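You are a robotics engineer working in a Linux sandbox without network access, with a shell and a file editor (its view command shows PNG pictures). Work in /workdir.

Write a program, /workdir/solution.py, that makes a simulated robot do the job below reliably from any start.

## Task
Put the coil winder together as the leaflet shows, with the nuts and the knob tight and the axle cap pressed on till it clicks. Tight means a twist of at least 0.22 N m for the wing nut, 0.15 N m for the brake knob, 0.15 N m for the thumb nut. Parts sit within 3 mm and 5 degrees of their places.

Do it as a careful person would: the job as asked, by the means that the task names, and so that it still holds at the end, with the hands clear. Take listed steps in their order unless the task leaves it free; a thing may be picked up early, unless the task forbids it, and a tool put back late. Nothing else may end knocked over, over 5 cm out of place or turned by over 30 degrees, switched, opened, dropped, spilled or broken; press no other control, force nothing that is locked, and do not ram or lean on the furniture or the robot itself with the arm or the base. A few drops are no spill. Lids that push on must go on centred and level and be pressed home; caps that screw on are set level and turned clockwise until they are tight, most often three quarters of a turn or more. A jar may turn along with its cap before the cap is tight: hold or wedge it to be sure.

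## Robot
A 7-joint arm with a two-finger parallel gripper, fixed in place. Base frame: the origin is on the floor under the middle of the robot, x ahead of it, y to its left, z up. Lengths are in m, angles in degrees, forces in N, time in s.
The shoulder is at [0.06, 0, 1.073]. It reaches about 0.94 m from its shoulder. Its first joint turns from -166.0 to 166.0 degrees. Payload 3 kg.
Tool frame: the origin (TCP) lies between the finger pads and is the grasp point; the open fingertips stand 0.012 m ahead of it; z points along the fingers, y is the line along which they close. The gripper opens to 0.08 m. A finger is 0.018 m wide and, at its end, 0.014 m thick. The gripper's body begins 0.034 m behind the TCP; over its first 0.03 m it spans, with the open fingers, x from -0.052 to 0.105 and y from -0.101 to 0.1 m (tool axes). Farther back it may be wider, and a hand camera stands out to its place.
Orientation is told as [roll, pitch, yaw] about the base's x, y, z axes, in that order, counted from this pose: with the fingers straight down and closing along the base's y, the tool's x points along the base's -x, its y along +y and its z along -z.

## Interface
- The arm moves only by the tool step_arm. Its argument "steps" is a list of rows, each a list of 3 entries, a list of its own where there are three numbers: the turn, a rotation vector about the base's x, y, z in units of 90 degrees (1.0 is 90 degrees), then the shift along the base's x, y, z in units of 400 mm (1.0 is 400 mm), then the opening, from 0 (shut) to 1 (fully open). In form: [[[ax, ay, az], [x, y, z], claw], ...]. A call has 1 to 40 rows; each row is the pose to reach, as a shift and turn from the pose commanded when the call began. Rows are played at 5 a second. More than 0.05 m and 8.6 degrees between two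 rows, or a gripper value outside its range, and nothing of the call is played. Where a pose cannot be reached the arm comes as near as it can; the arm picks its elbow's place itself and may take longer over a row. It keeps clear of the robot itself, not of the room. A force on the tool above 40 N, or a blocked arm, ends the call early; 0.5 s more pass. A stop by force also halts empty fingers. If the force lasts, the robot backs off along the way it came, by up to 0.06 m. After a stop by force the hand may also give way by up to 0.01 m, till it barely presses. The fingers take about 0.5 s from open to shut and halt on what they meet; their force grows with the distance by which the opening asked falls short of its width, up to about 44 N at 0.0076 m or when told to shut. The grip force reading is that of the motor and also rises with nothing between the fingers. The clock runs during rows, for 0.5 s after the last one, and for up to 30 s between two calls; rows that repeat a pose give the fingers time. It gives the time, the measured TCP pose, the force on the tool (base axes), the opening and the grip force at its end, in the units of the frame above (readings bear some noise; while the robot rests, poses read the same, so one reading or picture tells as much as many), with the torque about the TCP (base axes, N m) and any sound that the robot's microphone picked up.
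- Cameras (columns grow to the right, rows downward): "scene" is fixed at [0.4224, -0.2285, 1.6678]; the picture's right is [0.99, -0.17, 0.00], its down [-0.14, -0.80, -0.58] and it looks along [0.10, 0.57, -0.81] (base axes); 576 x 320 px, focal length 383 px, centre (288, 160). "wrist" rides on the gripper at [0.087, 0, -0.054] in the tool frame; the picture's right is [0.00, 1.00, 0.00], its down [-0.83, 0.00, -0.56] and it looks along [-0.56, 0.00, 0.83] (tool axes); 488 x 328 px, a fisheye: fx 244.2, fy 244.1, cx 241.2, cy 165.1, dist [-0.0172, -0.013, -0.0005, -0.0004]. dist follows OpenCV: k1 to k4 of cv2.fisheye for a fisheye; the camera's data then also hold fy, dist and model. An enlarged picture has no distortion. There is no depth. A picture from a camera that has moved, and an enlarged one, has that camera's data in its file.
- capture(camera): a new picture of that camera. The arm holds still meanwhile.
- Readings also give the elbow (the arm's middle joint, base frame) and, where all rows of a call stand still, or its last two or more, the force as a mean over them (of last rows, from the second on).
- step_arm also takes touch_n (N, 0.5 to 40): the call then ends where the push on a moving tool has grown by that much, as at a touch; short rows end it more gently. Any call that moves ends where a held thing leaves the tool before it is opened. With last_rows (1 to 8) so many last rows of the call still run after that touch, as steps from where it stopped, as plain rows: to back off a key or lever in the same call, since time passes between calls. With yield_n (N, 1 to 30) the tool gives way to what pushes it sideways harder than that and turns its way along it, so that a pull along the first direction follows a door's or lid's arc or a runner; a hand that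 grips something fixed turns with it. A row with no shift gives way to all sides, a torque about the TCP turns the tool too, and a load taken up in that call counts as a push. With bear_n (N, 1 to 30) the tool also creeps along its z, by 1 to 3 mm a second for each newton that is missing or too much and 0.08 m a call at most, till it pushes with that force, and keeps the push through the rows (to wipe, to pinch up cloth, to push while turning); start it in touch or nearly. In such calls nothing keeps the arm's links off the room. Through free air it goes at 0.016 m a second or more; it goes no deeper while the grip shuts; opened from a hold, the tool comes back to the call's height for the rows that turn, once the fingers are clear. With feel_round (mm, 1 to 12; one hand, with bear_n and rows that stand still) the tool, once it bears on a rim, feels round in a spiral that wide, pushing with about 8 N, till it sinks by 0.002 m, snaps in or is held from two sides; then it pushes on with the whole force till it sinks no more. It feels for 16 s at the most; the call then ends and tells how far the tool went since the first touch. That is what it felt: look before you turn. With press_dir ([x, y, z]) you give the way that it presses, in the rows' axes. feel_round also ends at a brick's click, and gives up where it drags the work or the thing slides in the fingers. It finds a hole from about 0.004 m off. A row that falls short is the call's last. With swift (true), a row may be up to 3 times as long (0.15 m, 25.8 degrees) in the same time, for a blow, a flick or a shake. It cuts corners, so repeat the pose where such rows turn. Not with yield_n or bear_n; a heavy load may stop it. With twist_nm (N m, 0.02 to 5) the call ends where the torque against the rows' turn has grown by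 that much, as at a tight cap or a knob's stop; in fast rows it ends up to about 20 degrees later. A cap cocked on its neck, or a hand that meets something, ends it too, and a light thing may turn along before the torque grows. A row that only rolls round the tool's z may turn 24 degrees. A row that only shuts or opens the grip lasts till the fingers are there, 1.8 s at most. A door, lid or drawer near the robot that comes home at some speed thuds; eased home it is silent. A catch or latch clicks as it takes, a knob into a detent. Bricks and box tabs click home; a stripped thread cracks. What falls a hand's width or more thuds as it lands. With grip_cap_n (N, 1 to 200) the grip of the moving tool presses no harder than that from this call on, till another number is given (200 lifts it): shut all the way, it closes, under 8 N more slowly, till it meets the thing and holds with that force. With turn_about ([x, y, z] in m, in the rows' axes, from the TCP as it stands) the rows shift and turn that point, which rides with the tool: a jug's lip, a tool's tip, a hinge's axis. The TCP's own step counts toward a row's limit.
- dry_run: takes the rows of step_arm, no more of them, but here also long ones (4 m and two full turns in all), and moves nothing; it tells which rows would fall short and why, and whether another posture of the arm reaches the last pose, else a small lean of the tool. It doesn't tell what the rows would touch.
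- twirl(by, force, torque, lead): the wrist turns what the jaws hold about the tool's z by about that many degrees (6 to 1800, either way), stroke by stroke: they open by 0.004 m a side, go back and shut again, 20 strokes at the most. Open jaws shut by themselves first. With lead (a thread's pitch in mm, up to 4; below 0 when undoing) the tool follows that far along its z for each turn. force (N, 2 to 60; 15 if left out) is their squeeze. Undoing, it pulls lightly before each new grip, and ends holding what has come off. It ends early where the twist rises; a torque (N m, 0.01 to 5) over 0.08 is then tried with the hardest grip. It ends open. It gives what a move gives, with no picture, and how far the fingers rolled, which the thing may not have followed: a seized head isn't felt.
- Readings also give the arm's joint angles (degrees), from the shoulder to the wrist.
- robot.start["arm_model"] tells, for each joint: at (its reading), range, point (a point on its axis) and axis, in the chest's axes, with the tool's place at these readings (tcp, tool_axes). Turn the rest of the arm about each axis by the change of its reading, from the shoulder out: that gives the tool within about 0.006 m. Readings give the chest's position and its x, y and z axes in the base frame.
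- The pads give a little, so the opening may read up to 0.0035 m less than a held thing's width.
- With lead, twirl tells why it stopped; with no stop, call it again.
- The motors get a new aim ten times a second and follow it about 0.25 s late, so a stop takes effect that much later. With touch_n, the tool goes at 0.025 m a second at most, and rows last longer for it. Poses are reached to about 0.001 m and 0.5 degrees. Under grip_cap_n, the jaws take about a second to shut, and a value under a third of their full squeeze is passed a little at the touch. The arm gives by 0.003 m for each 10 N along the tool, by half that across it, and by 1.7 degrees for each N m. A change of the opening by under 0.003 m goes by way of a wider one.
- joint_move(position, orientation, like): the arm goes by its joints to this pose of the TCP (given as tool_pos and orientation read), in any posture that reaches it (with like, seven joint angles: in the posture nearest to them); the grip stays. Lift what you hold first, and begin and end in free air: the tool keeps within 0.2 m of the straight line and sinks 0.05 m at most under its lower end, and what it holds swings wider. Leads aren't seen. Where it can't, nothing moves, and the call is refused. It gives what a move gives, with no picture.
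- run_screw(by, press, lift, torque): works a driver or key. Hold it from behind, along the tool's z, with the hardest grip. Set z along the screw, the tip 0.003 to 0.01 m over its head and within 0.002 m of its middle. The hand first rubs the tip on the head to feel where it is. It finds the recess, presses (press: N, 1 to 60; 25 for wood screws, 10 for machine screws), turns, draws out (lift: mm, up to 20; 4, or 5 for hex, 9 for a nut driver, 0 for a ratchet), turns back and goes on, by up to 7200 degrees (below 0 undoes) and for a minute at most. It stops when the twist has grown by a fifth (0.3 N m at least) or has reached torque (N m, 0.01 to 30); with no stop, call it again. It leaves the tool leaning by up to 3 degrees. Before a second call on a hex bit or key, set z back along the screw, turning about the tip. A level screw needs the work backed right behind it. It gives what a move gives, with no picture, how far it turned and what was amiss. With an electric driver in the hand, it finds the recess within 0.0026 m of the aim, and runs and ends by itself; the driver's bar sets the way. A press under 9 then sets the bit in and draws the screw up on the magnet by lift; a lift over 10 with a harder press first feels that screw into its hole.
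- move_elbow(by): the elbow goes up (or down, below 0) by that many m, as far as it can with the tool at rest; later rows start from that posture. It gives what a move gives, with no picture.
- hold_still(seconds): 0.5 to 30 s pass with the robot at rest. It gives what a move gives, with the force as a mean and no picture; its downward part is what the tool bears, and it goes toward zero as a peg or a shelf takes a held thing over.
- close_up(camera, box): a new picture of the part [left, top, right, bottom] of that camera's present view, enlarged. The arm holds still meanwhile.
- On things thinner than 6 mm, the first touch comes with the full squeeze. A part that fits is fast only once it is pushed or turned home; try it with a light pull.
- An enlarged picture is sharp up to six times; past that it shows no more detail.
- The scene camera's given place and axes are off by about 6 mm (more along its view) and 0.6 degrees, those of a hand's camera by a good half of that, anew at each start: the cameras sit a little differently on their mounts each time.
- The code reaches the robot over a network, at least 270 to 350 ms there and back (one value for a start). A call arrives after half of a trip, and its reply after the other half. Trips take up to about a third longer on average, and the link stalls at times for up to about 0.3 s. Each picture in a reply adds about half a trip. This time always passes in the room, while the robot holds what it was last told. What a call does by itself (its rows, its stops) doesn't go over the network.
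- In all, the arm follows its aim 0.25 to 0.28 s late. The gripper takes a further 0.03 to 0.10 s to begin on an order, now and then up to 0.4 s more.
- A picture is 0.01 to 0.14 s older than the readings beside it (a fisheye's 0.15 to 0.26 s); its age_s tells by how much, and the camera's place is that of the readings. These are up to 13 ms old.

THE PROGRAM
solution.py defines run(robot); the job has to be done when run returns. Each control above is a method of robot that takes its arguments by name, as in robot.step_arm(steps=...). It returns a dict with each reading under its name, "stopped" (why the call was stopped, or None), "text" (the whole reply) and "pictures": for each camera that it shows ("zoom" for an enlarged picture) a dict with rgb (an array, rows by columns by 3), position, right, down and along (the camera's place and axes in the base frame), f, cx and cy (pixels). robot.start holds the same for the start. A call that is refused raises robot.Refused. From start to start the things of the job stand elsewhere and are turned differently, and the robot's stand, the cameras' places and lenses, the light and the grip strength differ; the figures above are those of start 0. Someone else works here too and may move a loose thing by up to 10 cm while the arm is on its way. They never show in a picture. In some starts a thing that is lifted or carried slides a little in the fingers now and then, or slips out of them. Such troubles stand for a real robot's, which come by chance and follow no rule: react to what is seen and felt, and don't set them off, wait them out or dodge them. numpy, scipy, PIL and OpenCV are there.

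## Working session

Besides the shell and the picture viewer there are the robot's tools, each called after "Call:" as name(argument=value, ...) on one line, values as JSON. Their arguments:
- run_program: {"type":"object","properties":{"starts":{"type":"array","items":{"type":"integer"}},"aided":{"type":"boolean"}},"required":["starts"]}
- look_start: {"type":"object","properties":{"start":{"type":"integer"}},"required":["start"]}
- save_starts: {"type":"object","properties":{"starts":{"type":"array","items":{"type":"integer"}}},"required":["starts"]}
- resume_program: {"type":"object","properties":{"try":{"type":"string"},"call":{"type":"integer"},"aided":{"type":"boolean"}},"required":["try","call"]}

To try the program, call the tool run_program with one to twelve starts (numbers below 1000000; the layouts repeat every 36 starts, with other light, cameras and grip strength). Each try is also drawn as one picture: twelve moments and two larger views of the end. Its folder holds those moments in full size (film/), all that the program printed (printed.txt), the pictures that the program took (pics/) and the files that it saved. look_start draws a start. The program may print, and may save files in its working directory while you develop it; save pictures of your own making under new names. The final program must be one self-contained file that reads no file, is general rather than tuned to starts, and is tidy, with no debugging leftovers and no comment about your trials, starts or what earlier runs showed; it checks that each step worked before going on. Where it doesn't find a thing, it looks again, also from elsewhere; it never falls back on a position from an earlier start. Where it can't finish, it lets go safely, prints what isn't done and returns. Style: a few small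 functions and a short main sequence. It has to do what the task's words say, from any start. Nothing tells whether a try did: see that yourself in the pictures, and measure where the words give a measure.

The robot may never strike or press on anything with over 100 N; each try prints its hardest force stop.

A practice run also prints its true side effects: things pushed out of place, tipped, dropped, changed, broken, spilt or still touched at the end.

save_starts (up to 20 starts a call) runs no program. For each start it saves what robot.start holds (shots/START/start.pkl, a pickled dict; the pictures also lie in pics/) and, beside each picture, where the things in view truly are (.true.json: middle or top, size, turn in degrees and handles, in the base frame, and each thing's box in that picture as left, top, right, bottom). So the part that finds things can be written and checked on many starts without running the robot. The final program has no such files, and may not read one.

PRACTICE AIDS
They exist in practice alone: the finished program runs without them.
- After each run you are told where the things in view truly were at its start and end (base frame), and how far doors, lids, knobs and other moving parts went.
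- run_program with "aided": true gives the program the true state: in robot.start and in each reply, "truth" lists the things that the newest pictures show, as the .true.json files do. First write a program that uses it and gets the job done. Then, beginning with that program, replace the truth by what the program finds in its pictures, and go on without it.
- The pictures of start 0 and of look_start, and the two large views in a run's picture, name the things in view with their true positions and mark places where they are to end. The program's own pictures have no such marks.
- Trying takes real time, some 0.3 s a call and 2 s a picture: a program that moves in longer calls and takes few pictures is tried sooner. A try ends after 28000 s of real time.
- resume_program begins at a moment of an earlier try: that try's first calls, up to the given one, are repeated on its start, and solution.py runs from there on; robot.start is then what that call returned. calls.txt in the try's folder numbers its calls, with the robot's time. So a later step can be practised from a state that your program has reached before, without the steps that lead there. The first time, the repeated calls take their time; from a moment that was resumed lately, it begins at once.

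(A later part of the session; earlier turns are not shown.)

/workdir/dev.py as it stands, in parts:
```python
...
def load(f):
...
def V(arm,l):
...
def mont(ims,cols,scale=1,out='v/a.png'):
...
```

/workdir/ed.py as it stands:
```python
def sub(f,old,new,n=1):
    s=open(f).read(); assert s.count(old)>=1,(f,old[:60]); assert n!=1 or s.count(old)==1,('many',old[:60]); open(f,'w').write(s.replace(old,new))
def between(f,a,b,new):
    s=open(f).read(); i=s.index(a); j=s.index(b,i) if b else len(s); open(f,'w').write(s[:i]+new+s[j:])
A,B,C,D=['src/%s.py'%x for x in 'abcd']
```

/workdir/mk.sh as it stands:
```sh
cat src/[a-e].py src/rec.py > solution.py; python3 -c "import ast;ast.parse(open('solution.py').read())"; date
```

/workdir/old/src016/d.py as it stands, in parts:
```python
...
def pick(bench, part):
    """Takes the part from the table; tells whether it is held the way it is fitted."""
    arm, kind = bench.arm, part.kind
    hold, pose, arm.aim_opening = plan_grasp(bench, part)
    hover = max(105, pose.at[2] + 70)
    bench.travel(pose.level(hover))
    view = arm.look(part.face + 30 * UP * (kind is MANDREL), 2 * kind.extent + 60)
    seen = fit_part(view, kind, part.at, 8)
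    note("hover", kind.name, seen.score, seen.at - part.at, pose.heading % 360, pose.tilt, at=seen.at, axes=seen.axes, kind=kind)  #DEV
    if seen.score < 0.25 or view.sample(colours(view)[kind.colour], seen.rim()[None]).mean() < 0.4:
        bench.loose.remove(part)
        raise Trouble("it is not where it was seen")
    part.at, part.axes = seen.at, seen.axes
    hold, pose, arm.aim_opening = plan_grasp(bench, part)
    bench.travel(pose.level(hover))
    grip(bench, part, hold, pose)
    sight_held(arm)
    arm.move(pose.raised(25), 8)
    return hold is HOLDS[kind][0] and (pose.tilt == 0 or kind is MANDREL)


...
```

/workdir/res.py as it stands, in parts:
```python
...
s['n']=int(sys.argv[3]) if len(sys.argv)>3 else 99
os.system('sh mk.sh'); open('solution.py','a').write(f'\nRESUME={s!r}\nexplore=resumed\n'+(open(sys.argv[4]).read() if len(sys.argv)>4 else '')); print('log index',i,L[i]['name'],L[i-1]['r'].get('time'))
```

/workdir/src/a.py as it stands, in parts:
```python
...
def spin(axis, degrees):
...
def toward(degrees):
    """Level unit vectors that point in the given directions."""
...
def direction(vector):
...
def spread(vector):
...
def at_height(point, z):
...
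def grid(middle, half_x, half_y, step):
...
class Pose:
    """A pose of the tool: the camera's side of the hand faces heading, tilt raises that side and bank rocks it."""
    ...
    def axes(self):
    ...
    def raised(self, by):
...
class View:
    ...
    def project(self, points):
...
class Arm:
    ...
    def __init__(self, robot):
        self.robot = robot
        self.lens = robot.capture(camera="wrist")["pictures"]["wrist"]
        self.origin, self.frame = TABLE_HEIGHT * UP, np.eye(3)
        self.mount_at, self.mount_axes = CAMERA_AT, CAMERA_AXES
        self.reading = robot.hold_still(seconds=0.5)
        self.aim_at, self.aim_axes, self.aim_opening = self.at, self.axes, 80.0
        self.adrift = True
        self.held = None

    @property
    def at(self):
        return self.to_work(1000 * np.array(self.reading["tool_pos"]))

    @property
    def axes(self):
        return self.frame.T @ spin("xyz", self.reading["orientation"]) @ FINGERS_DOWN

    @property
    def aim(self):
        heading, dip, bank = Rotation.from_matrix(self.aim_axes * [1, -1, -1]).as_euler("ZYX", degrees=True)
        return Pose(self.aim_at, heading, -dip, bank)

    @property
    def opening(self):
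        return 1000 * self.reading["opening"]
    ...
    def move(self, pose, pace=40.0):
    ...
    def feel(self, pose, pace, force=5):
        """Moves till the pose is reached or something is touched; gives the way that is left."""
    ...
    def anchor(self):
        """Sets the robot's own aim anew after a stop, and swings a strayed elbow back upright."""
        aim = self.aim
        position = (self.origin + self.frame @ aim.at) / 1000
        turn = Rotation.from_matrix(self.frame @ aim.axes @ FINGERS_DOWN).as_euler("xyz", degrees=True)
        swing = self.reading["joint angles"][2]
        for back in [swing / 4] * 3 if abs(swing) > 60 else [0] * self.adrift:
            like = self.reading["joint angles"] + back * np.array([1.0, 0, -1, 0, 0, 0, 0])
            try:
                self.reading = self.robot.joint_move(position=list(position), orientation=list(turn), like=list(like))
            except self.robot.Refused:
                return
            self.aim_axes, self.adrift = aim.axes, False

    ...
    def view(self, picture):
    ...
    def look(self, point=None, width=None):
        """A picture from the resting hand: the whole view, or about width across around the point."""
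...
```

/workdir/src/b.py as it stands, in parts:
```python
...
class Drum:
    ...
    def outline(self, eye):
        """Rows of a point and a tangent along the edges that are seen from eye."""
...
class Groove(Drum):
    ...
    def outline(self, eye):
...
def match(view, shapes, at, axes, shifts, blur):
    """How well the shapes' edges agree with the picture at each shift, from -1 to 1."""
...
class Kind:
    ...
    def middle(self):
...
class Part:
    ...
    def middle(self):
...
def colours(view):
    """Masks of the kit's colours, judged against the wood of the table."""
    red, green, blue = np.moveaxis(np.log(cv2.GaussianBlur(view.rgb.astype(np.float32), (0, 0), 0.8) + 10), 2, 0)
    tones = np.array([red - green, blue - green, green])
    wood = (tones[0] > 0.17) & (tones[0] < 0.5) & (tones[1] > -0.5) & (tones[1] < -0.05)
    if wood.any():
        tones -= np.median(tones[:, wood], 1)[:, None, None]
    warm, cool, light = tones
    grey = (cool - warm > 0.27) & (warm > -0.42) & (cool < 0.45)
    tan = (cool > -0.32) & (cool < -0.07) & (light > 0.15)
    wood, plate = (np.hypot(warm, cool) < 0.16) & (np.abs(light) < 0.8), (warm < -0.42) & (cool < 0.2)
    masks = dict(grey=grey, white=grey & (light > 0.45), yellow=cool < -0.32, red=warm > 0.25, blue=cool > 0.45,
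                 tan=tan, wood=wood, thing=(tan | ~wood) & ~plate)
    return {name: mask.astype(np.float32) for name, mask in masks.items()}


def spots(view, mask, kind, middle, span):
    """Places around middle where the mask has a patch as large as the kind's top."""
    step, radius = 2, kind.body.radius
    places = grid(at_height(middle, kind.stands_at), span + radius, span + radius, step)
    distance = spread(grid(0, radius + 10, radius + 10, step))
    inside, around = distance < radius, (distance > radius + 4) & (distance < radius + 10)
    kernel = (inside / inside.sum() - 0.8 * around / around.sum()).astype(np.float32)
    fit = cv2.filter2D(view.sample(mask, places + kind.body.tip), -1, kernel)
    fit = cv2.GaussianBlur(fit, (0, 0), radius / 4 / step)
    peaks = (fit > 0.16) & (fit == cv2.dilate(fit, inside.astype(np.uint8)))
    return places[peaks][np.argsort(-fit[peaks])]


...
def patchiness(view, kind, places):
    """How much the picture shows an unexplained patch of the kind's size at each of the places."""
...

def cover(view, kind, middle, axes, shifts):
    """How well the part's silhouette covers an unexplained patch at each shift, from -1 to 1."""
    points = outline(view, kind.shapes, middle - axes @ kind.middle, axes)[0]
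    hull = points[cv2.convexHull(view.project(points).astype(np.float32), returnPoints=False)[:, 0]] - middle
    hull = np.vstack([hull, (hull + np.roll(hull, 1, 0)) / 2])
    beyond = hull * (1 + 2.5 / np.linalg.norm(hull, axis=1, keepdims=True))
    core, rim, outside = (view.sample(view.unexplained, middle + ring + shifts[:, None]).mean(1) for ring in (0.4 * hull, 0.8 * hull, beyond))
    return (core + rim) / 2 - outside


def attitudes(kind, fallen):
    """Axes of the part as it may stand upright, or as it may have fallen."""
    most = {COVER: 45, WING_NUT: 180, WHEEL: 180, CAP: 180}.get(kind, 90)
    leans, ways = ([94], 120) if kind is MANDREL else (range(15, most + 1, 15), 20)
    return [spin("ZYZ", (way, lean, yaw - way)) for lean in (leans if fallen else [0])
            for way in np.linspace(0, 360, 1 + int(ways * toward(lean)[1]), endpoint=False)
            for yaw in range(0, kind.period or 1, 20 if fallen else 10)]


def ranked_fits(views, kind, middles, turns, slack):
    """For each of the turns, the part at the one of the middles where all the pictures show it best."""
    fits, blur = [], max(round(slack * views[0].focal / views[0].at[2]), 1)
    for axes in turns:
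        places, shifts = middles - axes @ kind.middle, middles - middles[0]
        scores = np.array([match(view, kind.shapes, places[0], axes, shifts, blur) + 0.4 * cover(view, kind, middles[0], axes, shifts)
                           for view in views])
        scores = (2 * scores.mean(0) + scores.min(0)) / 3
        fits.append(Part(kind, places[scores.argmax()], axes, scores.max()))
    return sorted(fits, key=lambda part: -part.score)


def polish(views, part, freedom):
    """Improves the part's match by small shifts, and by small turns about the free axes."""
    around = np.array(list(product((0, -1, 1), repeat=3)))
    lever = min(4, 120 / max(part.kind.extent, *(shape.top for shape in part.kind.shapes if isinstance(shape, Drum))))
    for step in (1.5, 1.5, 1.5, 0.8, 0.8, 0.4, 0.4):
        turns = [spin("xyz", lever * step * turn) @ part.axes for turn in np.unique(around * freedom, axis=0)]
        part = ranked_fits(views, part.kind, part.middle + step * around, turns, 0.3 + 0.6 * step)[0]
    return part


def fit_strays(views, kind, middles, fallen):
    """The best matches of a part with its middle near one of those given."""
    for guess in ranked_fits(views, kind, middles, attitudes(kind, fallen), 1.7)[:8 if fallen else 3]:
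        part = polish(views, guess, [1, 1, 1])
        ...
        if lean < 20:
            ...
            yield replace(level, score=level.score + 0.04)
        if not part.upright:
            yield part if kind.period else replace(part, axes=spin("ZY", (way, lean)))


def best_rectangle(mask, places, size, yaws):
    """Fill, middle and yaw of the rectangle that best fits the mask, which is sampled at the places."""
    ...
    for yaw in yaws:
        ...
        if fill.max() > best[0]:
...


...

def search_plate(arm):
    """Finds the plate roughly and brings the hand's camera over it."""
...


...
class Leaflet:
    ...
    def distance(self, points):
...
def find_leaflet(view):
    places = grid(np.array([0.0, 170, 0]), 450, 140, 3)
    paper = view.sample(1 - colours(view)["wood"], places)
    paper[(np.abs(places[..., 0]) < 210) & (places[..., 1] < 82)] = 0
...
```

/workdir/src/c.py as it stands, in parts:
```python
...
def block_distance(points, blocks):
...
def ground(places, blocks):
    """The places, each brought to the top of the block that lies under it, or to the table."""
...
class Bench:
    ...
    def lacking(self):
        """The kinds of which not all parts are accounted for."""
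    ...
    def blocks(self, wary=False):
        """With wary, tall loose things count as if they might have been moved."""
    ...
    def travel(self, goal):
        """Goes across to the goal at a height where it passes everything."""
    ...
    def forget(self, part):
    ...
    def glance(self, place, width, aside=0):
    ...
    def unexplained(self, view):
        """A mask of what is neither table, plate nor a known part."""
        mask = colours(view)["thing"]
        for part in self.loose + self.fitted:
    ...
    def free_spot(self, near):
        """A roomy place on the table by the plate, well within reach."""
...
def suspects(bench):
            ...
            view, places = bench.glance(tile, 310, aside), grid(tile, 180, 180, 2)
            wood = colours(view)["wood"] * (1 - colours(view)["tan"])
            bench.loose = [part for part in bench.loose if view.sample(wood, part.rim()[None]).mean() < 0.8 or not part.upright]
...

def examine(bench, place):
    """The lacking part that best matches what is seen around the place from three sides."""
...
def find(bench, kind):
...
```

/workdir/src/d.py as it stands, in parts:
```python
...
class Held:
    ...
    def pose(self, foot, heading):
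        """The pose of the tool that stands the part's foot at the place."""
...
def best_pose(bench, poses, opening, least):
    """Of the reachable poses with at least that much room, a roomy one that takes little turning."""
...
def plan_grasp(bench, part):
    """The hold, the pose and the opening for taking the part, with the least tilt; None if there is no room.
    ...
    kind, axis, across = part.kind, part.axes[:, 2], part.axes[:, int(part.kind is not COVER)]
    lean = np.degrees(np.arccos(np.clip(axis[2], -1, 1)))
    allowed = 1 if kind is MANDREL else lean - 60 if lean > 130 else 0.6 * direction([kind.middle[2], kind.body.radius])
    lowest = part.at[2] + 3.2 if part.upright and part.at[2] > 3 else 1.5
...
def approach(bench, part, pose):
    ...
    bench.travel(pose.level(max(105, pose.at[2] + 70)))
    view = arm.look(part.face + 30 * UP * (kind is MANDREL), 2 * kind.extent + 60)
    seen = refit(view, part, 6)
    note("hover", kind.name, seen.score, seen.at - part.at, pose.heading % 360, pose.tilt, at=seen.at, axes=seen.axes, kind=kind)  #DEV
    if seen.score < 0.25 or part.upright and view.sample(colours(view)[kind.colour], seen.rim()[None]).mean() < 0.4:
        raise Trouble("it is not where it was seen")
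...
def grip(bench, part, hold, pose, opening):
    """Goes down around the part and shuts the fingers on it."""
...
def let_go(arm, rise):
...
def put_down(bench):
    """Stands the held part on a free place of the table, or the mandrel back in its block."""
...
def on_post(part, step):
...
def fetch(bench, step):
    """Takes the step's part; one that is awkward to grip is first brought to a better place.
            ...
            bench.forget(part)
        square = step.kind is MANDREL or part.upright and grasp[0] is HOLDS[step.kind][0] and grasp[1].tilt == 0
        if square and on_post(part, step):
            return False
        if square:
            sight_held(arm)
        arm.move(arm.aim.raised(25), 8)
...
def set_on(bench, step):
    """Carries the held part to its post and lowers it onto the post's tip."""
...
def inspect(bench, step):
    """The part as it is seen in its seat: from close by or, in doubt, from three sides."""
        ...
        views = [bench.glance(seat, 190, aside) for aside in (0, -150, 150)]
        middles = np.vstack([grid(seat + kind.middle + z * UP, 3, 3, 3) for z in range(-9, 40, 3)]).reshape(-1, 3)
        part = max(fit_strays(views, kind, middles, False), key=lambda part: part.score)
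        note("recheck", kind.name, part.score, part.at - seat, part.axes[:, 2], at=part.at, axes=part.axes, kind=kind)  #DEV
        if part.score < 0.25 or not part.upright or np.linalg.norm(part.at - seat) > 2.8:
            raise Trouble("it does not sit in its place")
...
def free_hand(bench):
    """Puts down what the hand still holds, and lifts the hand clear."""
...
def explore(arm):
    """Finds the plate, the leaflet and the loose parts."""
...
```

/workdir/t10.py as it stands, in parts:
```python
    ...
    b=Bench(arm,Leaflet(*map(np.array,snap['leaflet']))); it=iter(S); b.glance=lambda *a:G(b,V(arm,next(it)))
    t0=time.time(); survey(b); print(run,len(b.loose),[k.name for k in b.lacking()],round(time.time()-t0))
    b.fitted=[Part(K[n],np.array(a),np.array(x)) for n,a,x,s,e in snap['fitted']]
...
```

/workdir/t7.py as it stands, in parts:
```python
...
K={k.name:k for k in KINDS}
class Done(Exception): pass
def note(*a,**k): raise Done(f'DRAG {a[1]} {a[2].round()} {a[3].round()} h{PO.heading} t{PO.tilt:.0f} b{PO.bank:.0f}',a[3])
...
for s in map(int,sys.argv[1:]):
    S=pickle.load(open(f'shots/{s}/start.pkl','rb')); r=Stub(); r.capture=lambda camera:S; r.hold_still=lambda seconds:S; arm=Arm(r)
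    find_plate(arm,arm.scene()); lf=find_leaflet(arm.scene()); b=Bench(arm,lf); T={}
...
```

View /workdir/v/a.png

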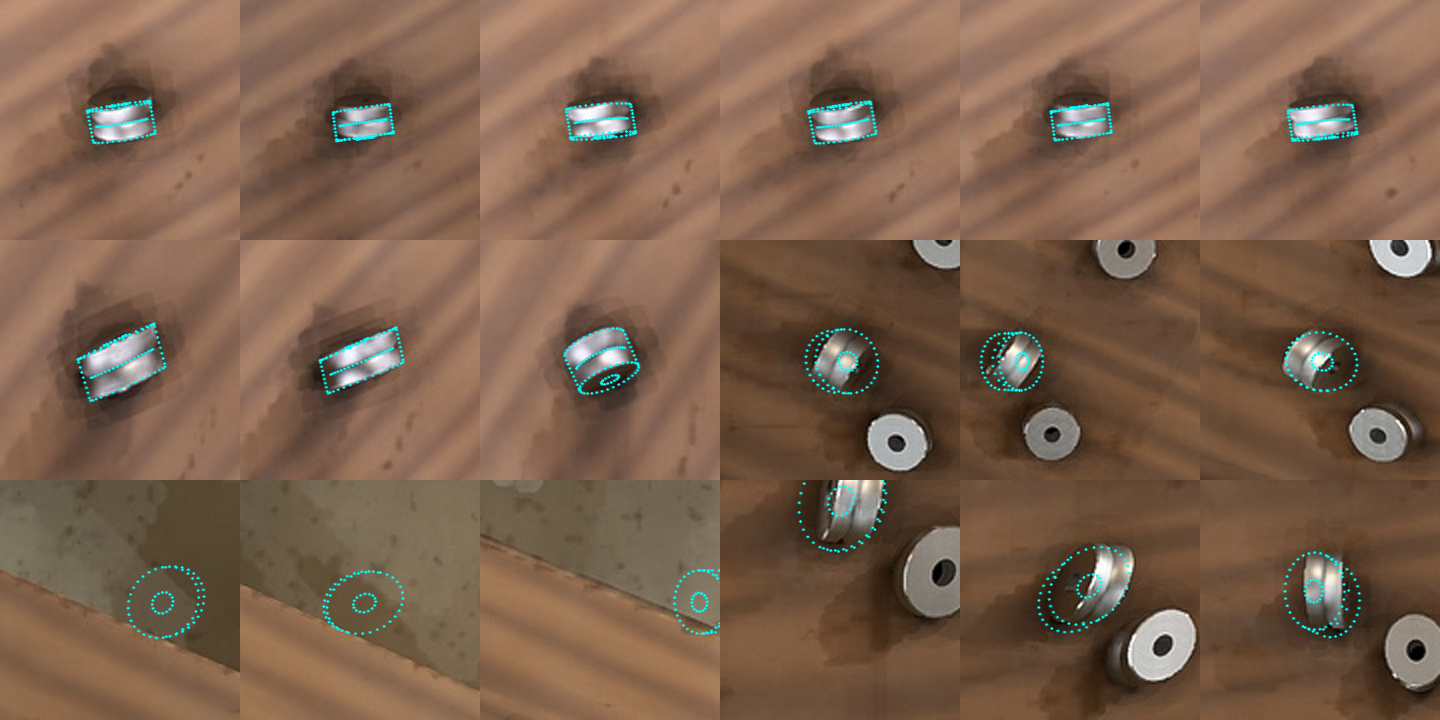

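```bash
cd /workdir; cat > t11.py <<'E'
exec(open('dev.py').read())
ims=[];ms=[];m2=[]
def tones(view,off):
    red, green, blue = np.moveaxis(np.log(cv2.GaussianBlur(view.rgb.astype(np.float32), (0, 0), 0.8) + off), 2, 0)
    tones = np.array([red - green, blue - green, green])
    wood = (tones[0] > 0.17) & (tones[0] < 0.6) & (tones[1] > -0.7) & (tones[1] < -0.05)
    med=np.median(tones[:, wood], 1)
    return tones-med[:, None, None],med
for run,i,p in (('017_start1',108,(315,-198)),('017_start2',150,(120,-131)),('017_start2',183,(120,-131))):
    arm,L=load(f'runs/{run}/log.pkl'); vs=[V(arm,l) for l in L[i:] if 'pic' in l][:2]
    for w in vs:
        u=w.project(np.array([*p,11.])).astype(int).clip(50,437); c=lambda a:cv2.resize(a[u[1]-50:u[1]+50,u[0]-50:u[0]+50],None,fx=2.4,fy=2.4,interpolation=cv2.INTER_NEAREST)
        ims.append(c(w.rgb)); m=colours(w); ms.append(c((np.dstack([m['thing'],m['grey'],m['tan']])*255).astype(np.uint8)))
        t,med=tones(w,10); print(med); m2.append(c((128+np.moveaxis(t,0,2)*[300,300,100]).clip(0,255).astype(np.uint8)))
mont(ims+ms+m2,6)
E
python3 t11.py
```

```text
[ 0.27 -0.2   4.79]
[ 0.27 -0.2   4.63]
[ 0.28 -0.29  4.51]
[ 0.28 -0.29  4.62]
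[ 0.28 -0.28  4.7 ]
[ 0.28 -0.29  4.56]
```

View /workdir/v/a.png

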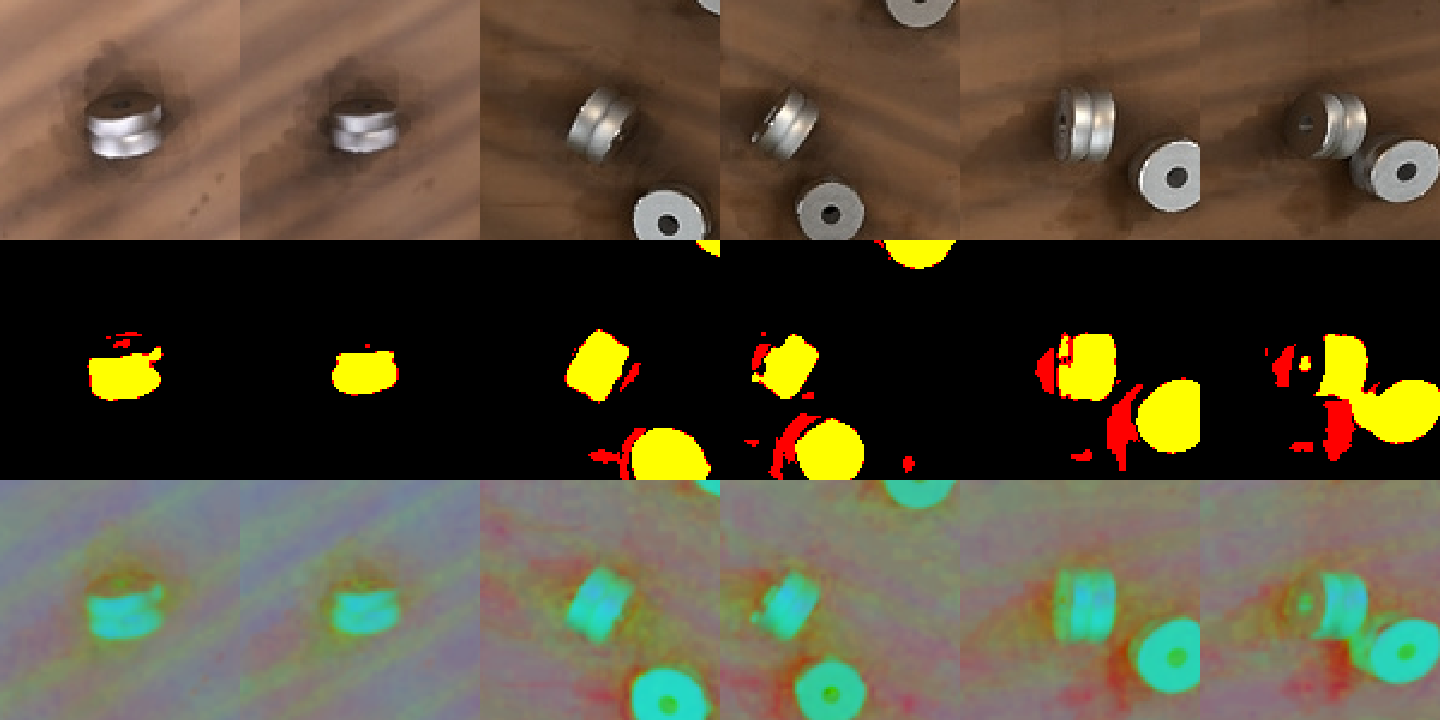

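```bash
cd /workdir; python3 - <<'E'
from ed import *
between(B,'''    tan = (cool > -0.32)''','def spots','''    masks = dict(grey=grey, white=grey & (light > 0.45), yellow=cool < -0.32, red=warm > 0.25, blue=cool > 0.45,
                 tan=(cool > -0.32) & (cool < -0.07) & (light > 0.15))
    masks["kit"] = np.any(list(masks.values()), 0)
    masks["wood"] = (np.hypot(warm, cool) < 0.16) & (np.abs(light) < 0.8) & ~masks["tan"]
    return {name: mask.astype(np.float32) for name, mask in masks.items()}


''')
sub(C,'colours(view)["thing"]','colours(view)["kit"]')
sub(C,'''colours(view)["wood"] * (1 - colours(view)["tan"])''','''colours(view)["wood"]''')
sub(B,'(0.4 * hull, 0.8 * hull, beyond)','(0.55 * hull, 0.87 * hull, beyond)')
between(B,'def attitudes','def ranked_fits','''def attitudes(kind, leans):
    """Axes of the part as it may lean by these angles."""
    return [spin("ZYZ", (way, lean, yaw - way * (lean == 0))) for lean in leans
            for way in np.linspace(0, 360, 1 + int((120 if kind is MANDREL else 20.5) * toward(lean)[1]), endpoint=False)
            for yaw in range(0, kind.period or 1, 22 if lean else 10)]


''')
between(B,'def fit_strays','def best_rectangle','''def fit_resting(views, kind, middles, lean):
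    """The best matches of a part that rests at that lean, with its middle near one of those given."""
    return [polish(views, guess, [0, 0, 1]) for guess in ranked_fits(views, kind, middles, attitudes(kind, [lean]), 1.7)[:4]]


def fit_leaning(views, kind, middles):
    """The best matches of a part that leans anyhow."""
    leans = range(10, {COVER: 50, WING_NUT: 180, WHEEL: 180, CAP: 180, MANDREL: 110}.get(kind, 90), 15)
    for guess in ranked_fits(views, kind, middles, attitudes(kind, leans), 1.7)[:8]:
        part = polish(views, guess, [1, 1, 1])
        if not part.upright:
            yield part if kind.period else replace(part, axes=spin("ZY", (direction(part.axes[:, 2]), part.lean)))


''')
sub(B,'''    @property
    def upright(self):
        return self.axes[2, 2] > 0.99
''','''    @property
    def lean(self):
        return direction([self.axes[2, 2], spread(self.axes[:, 2])])

    @property
    def upright(self):
        return self.lean < 7
''')
between(C,'def examine','def search','''def plausible(bench, part):
    """The part with its score weighed by whether it could rest as it does."""
    solids, body, lean = bench.solids(), part.kind.body, np.abs(toward(part.lean))
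    floor = max(ground(part.middle, solids)[2], part.kind.stands_at * part.upright)
    lift = part.middle[2] - part.kind.middle[2] * lean[0] - body.radius * lean[1] - floor
    propped = block_distance(part.middle - part.kind.middle / 2, [block for block in bench.blocks() if block[6] > floor]) < part.kind.extent + 3
    over_edge = ground(part.middle + part.kind.extent * toward(np.arange(0.0, 360, 45)), solids)[:, 2].min() < floor
    if min(block_distance(part.middle, solids), bench.leaflet.distance(part.middle), part.middle[2]) < 2:
        return replace(part, score=0)
    if lean.max() > 0.997 and abs(lift) < 3:
        return replace(part, at=part.at - lift * UP * (part.upright or part.kind is not MANDREL), score=part.score + 0.06)
    held_up = propped or over_edge or bench.leaflet.distance(part.middle) < part.kind.extent or part.kind in (WING_NUT, WHEEL)
    return replace(part, score=(part.score + 0.04 * part.upright) * held_up)


def examine(bench, place):
    """The lacking part that best matches what is seen around the place from three sides."""
    views = [bench.glance(place, 190, aside) for aside in (0, -150, 150)]
    floor = ground(grid(place, 54, 54, 3), bench.solids())
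    space = np.vstack([floor + z * UP for z in range(5, 76, 3)])
    feet = np.vstack([*floor, *(at_height(post.tip, z) for post in POSTS for z in np.arange(PLATE_TOP, post.top, 3))])
    fits = []
    for kind in bench.lacking():
        patches = np.min([patchiness(view, kind, space) for view in views], 0) * (bench.leaflet.distance(space) > 4)
        middles = space.reshape(-1, 3)[np.argsort(-patches, None)[:1000]]
        standing = np.vstack([middles, feet + kind.middle + kind.stands_at * UP])
        fits += [plausible(bench, part) for part in fit_resting(views, kind, standing[block_distance(standing, bench.solids()) > 2], 0)]
        if max(part.score for part in fits) < 0.85:
            fallen = [*fit_resting(views, kind, middles, 94 if kind is MANDREL else 90), *fit_leaning(views, kind, middles)]
            fits += [plausible(bench, part) for part in fallen + (fit_resting(views, kind, middles, 180) if kind is CAP else [])]
    best = max(fits, key=lambda part: part.score)
    note("stray", best.kind.name, best.score, best.at, best.lean, place, *[f"{p.lean:.0f}:{p.score:.2f}" for p in sorted(fits, key=lambda p: -p.score) if abs(p.lean - best.lean) > 10][:2], at=best.at, axes=best.axes, kind=best.kind)  #DEV
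    return best


''')
sub(D,'max(fit_strays(views, kind, middles, False), key','max(fit_resting(views, kind, middles, 0), key')
sub(D,'''if part.score < 0.25 or not part.upright or np''','''if part.score < 0.3 or np''')
sub(D,'''    view = arm.look(part.face + 30 * UP * (kind is MANDREL), 2 * kind.extent + 60)
''','''    if not part.upright:
        note("hover fallen", kind.name, pose.heading % 360, pose.tilt)  #DEV
        return pose
    view = arm.look(part.face + 30 * UP * (kind is MANDREL), 2 * kind.extent + 60)
''')
sub(D,'if seen.score < 0.25 or part.upright and view.sample','if seen.score < 0.25 or view.sample')
E
time python3 t10.py | grep -A1 -e stray -e start
```

```text
017_start1 18 [] 25
['grooved roller']
--
stray grooved roller 0.46 [ 314.25 -198.71    0.  ] 0.0 [ 322.55 -191.21    0.  ] 90:0.00 90:0.00
8 s
--
stray grooved roller 0.59 [ 318.34 -192.05   11.  ] 90.0 [ 323.27 -191.2     0.  ] 0:0.00 68:0.00
8 s
--
stray grooved roller 0.68 [ 318.42 -191.79   11.86] 94.3 [ 314.74 -194.32    0.  ] 0:0.00 27:0.00
8 s
--
017_start2 18 [] 24
['grooved roller']
--
stray grooved roller 0.51 [ 125.67 -132.12   11.  ] 90.0 [ 123.62 -126.19    0.  ] 0:0.00 8:0.00
7 s
--
stray grooved roller 0.51 [ 126.2  -132.31   11.  ] 89.83 [ 116.94 -127.17    0.  ] 0:0.38 17:0.00
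7 s
--
stray grooved roller 0.59 [ 114.15 -129.42   11.24] 91.19 [ 115.45 -125.85    0.  ] 0:0.00 18:0.00
7 s
real	1m36.293s
user	1m35.913s
sys	0m0.388s
```

View /workdir/v/a.png

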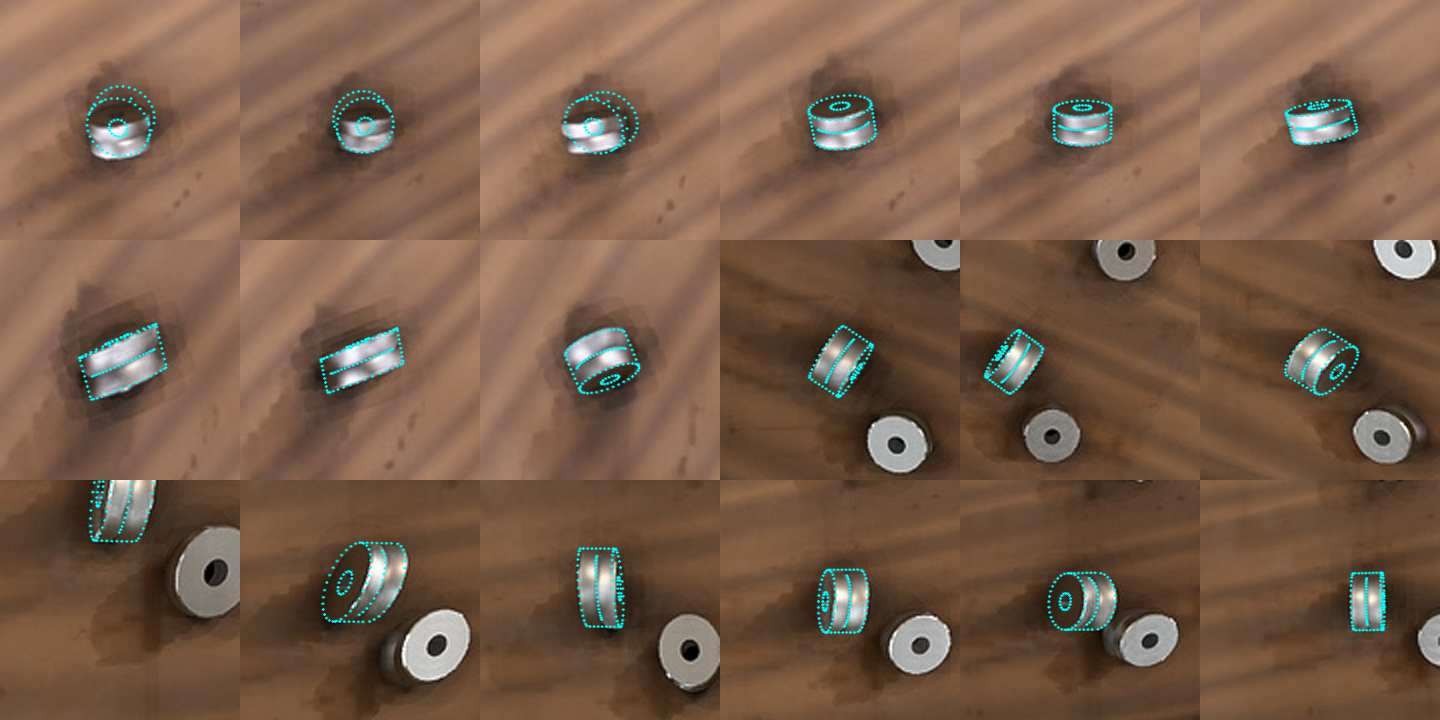

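```bash
cd /workdir; python3 - <<'E'
from ed import *
between(B,'def polish','def best_rectangle','''def polish(views, part, resting):
    """Improves the part's match by small shifts and turns; a resting one keeps its height and lean."""
    around = np.array(list(product((0, -1, 1), repeat=3)))
    shifts, turns = (around[around[:, 2] == 0], around[:3]) if resting else (around, around)
    lever = {MANDREL: 1, COVER: 2.5}.get(part.kind, 4)
    for step in (1.5, 1.5, 1.5, 0.8, 0.8, 0.4, 0.4):
        axes = [spin("xyz", lever * step * turn) @ part.axes for turn in turns]
        part = ranked_fits(views, part.kind, part.middle + step * shifts, axes, 0.3 + 0.6 * step)[0]
    return part


def fit_resting(views, kind, places, lean=0):
    """The best match of a part that stands or lies on one of the places."""
    middles = places + (kind.body.radius * UP if lean % 180 else kind.middle)
    guesses = ranked_fits(views, kind, middles, attitudes(kind, [lean]), 1.7)[:4]
    return max((polish(views, guess, True) for guess in guesses), key=lambda part: part.score)


def fit_leaning(views, kind, middles):
    """The best matches of a part that leans anyhow, with its middle near one of those given."""
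    leans = range(10, {COVER: 50, WING_NUT: 180, WHEEL: 180, CAP: 180, MANDREL: 110}.get(kind, 90), 15)
    for guess in ranked_fits(views, kind, middles, attitudes(kind, leans), 1.7)[:8]:
        part = polish(views, guess, False)
        yield part if kind.period else replace(part, axes=spin("ZY", (direction(part.axes[:, 2]), part.lean)))


''')
between(C,'def plausible','def search','''def propped(bench, part):
    """Tells whether there is anything that could keep the part leaning."""
    floors = ground(part.middle + grid(0, 1, 1, 0.1) * (part.kind.extent + 2), bench.blocks())
    return np.ptp(floors) > 0 or bench.leaflet.distance(part.middle) < part.kind.extent or part.kind in (WING_NUT, WHEEL)


def examine(bench, place):
    """The lacking part that best matches what is seen around the place from three sides."""
    views = [bench.glance(place, 190, aside) for aside in (0, -150, 150)]
    floor, fits = ground(grid(place, 54, 54, 3), bench.solids()), []
    space = np.vstack([floor + z * UP for z in range(5, 76, 3)])
    posts = [at_height(post.tip, z) for post in POSTS for z in np.arange(ground(post.tip, bench.solids())[2], post.top, 1)]
    for kind in bench.lacking():
        fits.append(fit_resting(views, kind, np.vstack([*floor + kind.stands_at * UP, *posts])))
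        if fits[-1].score < 0.8:
            leans = {MANDREL: [94], CAP: [90, 180], COVER: []}.get(kind, [90])
            fits += [fit_resting(views, kind, np.vstack(floor), lean) for lean in leans]
            patches = np.min([patchiness(view, kind, space) for view in views], 0) * (bench.leaflet.distance(space) > 4)
            leaning = fit_leaning(views, kind, np.vstack(space)[np.argsort(-patches, None)[:1000]])
            fits += [replace(part, score=part.score - 0.06) for part in leaning if propped(bench, part)]
    fits = [replace(part, score=0) if min(block_distance(part.middle, bench.solids()), bench.leaflet.distance(part.middle)) < 2 else part
            for part in fits]
    best = max(fits, key=lambda part: part.score)
    note("stray", best.kind.name, best.score, best.at, best.lean, place, *[f"{p.lean:.0f}:{p.score:.2f}" for p in sorted(fits, key=lambda p: -p.score) if abs(p.lean - best.lean) > 10][:2], at=best.at, axes=best.axes, kind=best.kind)  #DEV
    return best


''')
between(D,'        middles = np.vstack([grid(seat','        note("recheck"','''        part = fit_resting(views, kind, np.vstack([np.vstack(grid(seat + z * UP, 3, 3, 3)) for z in range(-9, 40)]))
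''')
sub(D,'''    lean = np.degrees(np.arccos(np.clip(axis[2], -1, 1)))
    allowed = 1 if kind is MANDREL else lean - 60 if lean > 130 else''','''    allowed = 1 if kind is MANDREL else part.lean - 60 if part.lean > 130 else''')
between(D,'        square = step.kind is MANDREL or','        if square:\n            sight_held','''        square = part.upright and grasp[0] is HOLDS[step.kind][0] and grasp[1].tilt == 0
        if square and on_post(part, step):
            return False
        square = square and part.lean < 1 or step.kind is MANDREL
''')
E
sed -i 's/^    t0=time.time(); survey(b);/    t0=time.time(); survey(b);/' t10.py; time python3 t10.py | grep -e stray -e start
```

```text
017_start1 18 [] 23
stray grooved roller 0.53 [ 312.44 -199.08   10.33] 69.65 [ 322.55 -191.21    0.  ] 26:0.41 24:0.41
stray grooved roller 0.53 [ 312.12 -199.5    12.58] 68.05 [ 323.27 -191.2     0.  ] 90:0.52 26:0.38
stray grooved roller 0.57 [ 312.54 -202.09   11.69] 85.11 [ 314.74 -194.32    0.  ] 43:0.36 43:0.36
017_start2 18 [] 23
stray grooved roller 0.44 [ 113.82 -129.67   11.  ] 90.0 [ 123.62 -126.19    0.  ] 27:0.35 39:0.34
stray grooved roller 0.45 [ 114.09 -130.19   11.  ] 90.0 [ 116.94 -127.17    0.  ] 0:0.34 16:0.32
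stray grooved roller 0.52 [ 114.17 -129.31   11.  ] 90.0 [ 115.45 -125.85    0.  ] 0:0.36 18:0.33
real	1m34.049s
user	1m34.183s
sys	0m0.599s
```

```bash
cd /workdir; python3 - <<'E'
from ed import *
sub(C,'np.ptp(floors) > 0','np.ptp(floors[..., 2]) > 0')
between(B,'''    fits, blur = [], max(''','def polish','''    fits, blur, middle = [], max(round(slack * views[0].focal / views[0].at[2]), 1), np.median(middles, 0)
    for axes in turns:
        part = Part(kind, middle - axes @ kind.middle, axes)
        scores = np.array([match(view, kind.shapes, part.at, axes, middles - middle, blur) + 0.4 * cover(view, part, middles - middle)
                           for view in views])
        scores = (2 * scores.mean(0) + scores.min(0)) / 3
        fits.append(Part(kind, middles[scores.argmax()] - axes @ kind.middle, axes, scores.max()))
    return sorted(fits, key=lambda part: -part.score)


''')
between(B,'def cover','''    hull = np.vstack([hull, (''','''def cover(view, part, shifts):
    """How well the part's silhouette covers an unexplained patch at each shift, from -1 to 1."""
    points, middle = outline(view, part.kind.shapes, part.at, part.axes)[0], part.middle
    hull = points[cv2.convexHull(view.project(points).astype(np.float32), returnPoints=False)[:, 0]] - middle
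''')
E
cat > t11.py <<'E'
exec(open('dev.py').read())
arm,L=load(f'runs/017_start1/log.pkl')
for i in (108,119):
    vs=[V(arm,l) for l in L[i:] if 'pic' in l][:3]
    for v in vs: v.unexplained=colours(v)['kit']
    for p in ((322.55,-191.21,0),(321,-191.21,0),(322.55,-190,0)):
        mid=np.vstack(grid(np.array(p),54,54,3))+11*UP
        for g in ranked_fits(vs,ROLLER,mid,attitudes(ROLLER,[90]),1.7)[:3]:
            f=polish(vs,g,True); print(i,round(g.score,2),g.middle,round(direction(g.axes[:,2])),'->',round(f.score,2),f.middle,round(direction(f.axes[:,2])))
E
python3 t11.py
```

```text
108 0.38 [ 319.55 -194.21   11.  ] 51 -> 0.38 [ 319.95 -194.21   11.  ] 51
108 0.36 [ 319.55 -194.21   11.  ] -120 -> 0.36 [ 319.55 -194.21   11.  ] -126
108 0.34 [ 319.55 -194.21   11.  ] -137 -> 0.37 [ 319.55 -193.81   11.  ] -127
108 0.37 [ 318.   -194.21   11.  ] 51 -> 0.38 [ 319.1  -193.81   11.  ] 55
108 0.37 [ 318.   -194.21   11.  ] -120 -> 0.37 [ 317.5  -193.41   11.  ] -126
108 0.35 [ 315.   -197.21   11.  ] 69 -> 0.51 [ 314.6  -197.21   11.  ] 60
108 0.38 [ 316.55 -193.     11.  ] 51 -> 0.39 [ 317.75 -193.4    11.  ] 54
108 0.38 [ 316.55 -193.     11.  ] -120 -> 0.38 [ 317.65 -193.4    11.  ] -124
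108 0.35 [ 313.55 -196.     11.  ] 69 -> 0.5 [ 315.05 -197.5    11.  ] 60
119 0.38 [ 316.55 -197.21   11.  ] 69 -> 0.53 [ 315.05 -197.21   11.  ] 61
119 0.38 [ 319.55 -194.21   11.  ] 51 -> 0.41 [ 318.75 -193.41   11.  ] 57
119 0.38 [ 316.55 -197.21   11.  ] -120 -> 0.52 [ 315.05 -197.21   11.  ] -120
119 0.4 [ 315.   -197.21   11.  ] -120 -> 0.52 [ 315.   -197.21   11.  ] -120
119 0.39 [ 315.   -197.21   11.  ] 69 -> 0.53 [ 315.4  -197.61   11.  ] 59
119 0.38 [ 321.   -194.21   11.  ] 51 -> 0.41 [ 318.8  -193.51   11.  ] 56
119 0.37 [ 319.55 -193.     11.  ] 51 -> 0.41 [ 318.85 -193.4    11.  ] 56
119 0.37 [ 319.55 -193.     11.  ] -120 -> 0.41 [ 318.45 -193.4    11.  ] -125
119 0.37 [ 313.55 -196.     11.  ] 69 -> 0.52 [ 315.45 -197.5    11.  ] 59
```

```bash
cd /workdir; python3 - <<'E'
from ed import *
between(B,'''    around = np.array(list(product((0, -1, 1)''','''    lever =''','''    def lattice(*reaches):
        return np.array(list(product(*(range(-reach, reach + 1) for reach in reaches))))

    shifts, turns = (lattice(8, 8, 0), lattice(0, 0, 1)) if resting else (lattice(2, 2, 2), lattice(1, 1, 1))
''')
E
python3 t11.py | head -9; time python3 t10.py | grep -e stray -e start -e ' s$'
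```

```text
108 0.38 [ 319.55 -194.21   11.  ] 51 -> 0.5 [ 314.65 -197.21   11.  ] 61
108 0.36 [ 319.55 -194.21   11.  ] -120 -> 0.5 [ 314.65 -197.21   11.  ] -120
108 0.34 [ 319.55 -194.21   11.  ] -137 -> 0.51 [ 314.65 -197.21   11.  ] -119
108 0.37 [ 318.   -194.21   11.  ] 51 -> 0.5 [ 314.6  -197.21   11.  ] 61
108 0.37 [ 318.   -194.21   11.  ] -120 -> 0.5 [ 314.6  -197.21   11.  ] -120
108 0.35 [ 315.   -197.21   11.  ] 69 -> 0.51 [ 314.6  -197.21   11.  ] 60
108 0.38 [ 316.55 -193.     11.  ] 51 -> 0.5 [ 315.05 -197.5    11.  ] 61
108 0.38 [ 316.55 -193.     11.  ] -120 -> 0.5 [ 315.05 -197.5    11.  ] -120
108 0.35 [ 313.55 -196.     11.  ] 69 -> 0.5 [ 315.05 -197.5    11.  ] 60
017_start1 18 [] 27
stray grooved roller 0.51 [ 317.55 -192.01   11.  ] 90.0 [ 322.55 -191.21    0.  ] 0:0.38
13 s
stray grooved roller 0.52 [ 318.41 -192.49   11.  ] 90.0 [ 323.27 -191.2     0.  ] 0:0.35
13 s
stray grooved roller 0.55 [ 318.19 -192.21   11.  ] 90.0 [ 314.74 -194.32    0.  ] 0:0.35
14 s
017_start2 18 [] 25
stray grooved roller 0.44 [ 125.27 -132.52   11.  ] 90.0 [ 123.62 -126.19    0.  ] 0:0.34
14 s
stray grooved roller 0.45 [ 114.09 -130.19   11.  ] 90.0 [ 116.94 -127.17    0.  ] 0:0.34
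13 s
stray grooved roller 0.52 [ 114.17 -129.31   11.  ] 90.0 [ 115.45 -125.85    0.  ] 0:0.36
14 s
real	2m13.972s
user	2m13.914s
sys	0m0.689s
```

```bash
cd /workdir; cat > xp.py <<'E'
# python3 xp.py START:MODE:KIND,KIND ... : dev solution that drops parts on purpose at these starts
import sys,os,pickle
os.system('sh mk.sh'); X={}
for a in sys.argv[1:]:
    s,m,k=a.split(':'); X[tuple(round(float(x),3) for x in pickle.load(open(f'shots/{s}/start.pkl','rb'))['pictures']['scene']['position'])]=(int(s),m,k.split(','))
open('solution.py','a').write(f'\nXP={X!r}\n'+'''
_full=_job
def _job(robot):
    global TILTS
    key=tuple(round(float(x),3) for x in robot.start['pictures']['scene']['position'])
    if key not in XP: return _full(robot)
    seed,mode,kinds=XP[key]; rng=np.random.default_rng(seed); arm=Arm(robot); bench=explore(arm); tilts=TILTS
    for name in kinds:
        kind=globals()[name]; step=[s for s in STEPS if s.kind is kind][0]
        try:
            part=find(bench,kind)
            if mode=='side': TILTS=((-15,),*tilts)
            g=plan_grasp(bench,part); TILTS=tilts
            try: grip(bench,part,*g); arm.move(arm.aim.raised(25),8)
            except Exception: bench.forget(part); free_hand(bench); fetch(bench,step)
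            h=arm.held
            spot,tilt=(bench.free_spot(arm.at)+(kind.body.radius+3)*UP,52) if mode=='side' else (np.array([rng.uniform(-170,170),rng.uniform(-70,60),0]),0)
            if mode!='side': spot[2]=ground(spot+grid(0,60,60,2),bench.blocks())[...,2].max()+8
            poses=[Pose(spot,a,tilt) for a in range(0,360,10)]; poses=[replace(p,at=spot-p.axes@h.at) for p in poses]
            pose=best_pose(bench,poses,arm.opening+8,0); bench.travel(pose.raised(10)); arm.feel(pose,3); let_go(arm,30)
            note('TROUBLE made',kind.name,spot)
            for k in range(4):
                try:
                    lifted=fetch(bench,step); note('GOT',kind.name)
                    if kind is MANDREL: set_on(bench,step); step.finish(bench,step); let_go(arm,60); bench.fitted.append(inspect(bench,step))
                    else: arm.move(arm.aim.raised(0 if lifted else 70),8); put_down(bench)
                    break
                except Trouble as t: note('TROUBLE',str(t)); free_hand(bench)
        except Exception as e:
            TILTS=tilts; note('TROUBLE FAIL',name,_tb.format_exc()[-200:]); free_hand(bench)
''')
E
python3 xp.py 6:side:SPRING,CAP,WING_NUT,SPOOL,MANDREL 8:side:ROLLER,THUMB_NUT,FELT,KNOB,WING_NUT,SPRING 9:plate:ROLLER,COVER,THUMB_NUT,FELT,SPRING,KNOB 11:plate:CORK,SPOOL,WING_NUT,WHEEL,CAP,MANDREL; sed -i 's/^class Done/class Done/' t7.py; python3 t7.py 5 7 13
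```

```text
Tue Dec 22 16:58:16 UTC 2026
5 ['DRAG cork disc [252. 224.   0.] [ -0. -80.   0.] h350 t-7 b12'] 0.5
7 ['DRAG roller cover [342. 178.   0.] [-21. -77.   0.] h200 t-0 b-14', 'steel spring r688 t8 h0'] 0.6
13 ['grooved roller r793 t-8 h0', 'grooved roller r808 t-8 h0', 'DRAG roller cover [ 146. -104.    0.] [-15. -26.   0.] h270 t0 b0', 'winding mandrel r887 t30 h0'] 0.6
```

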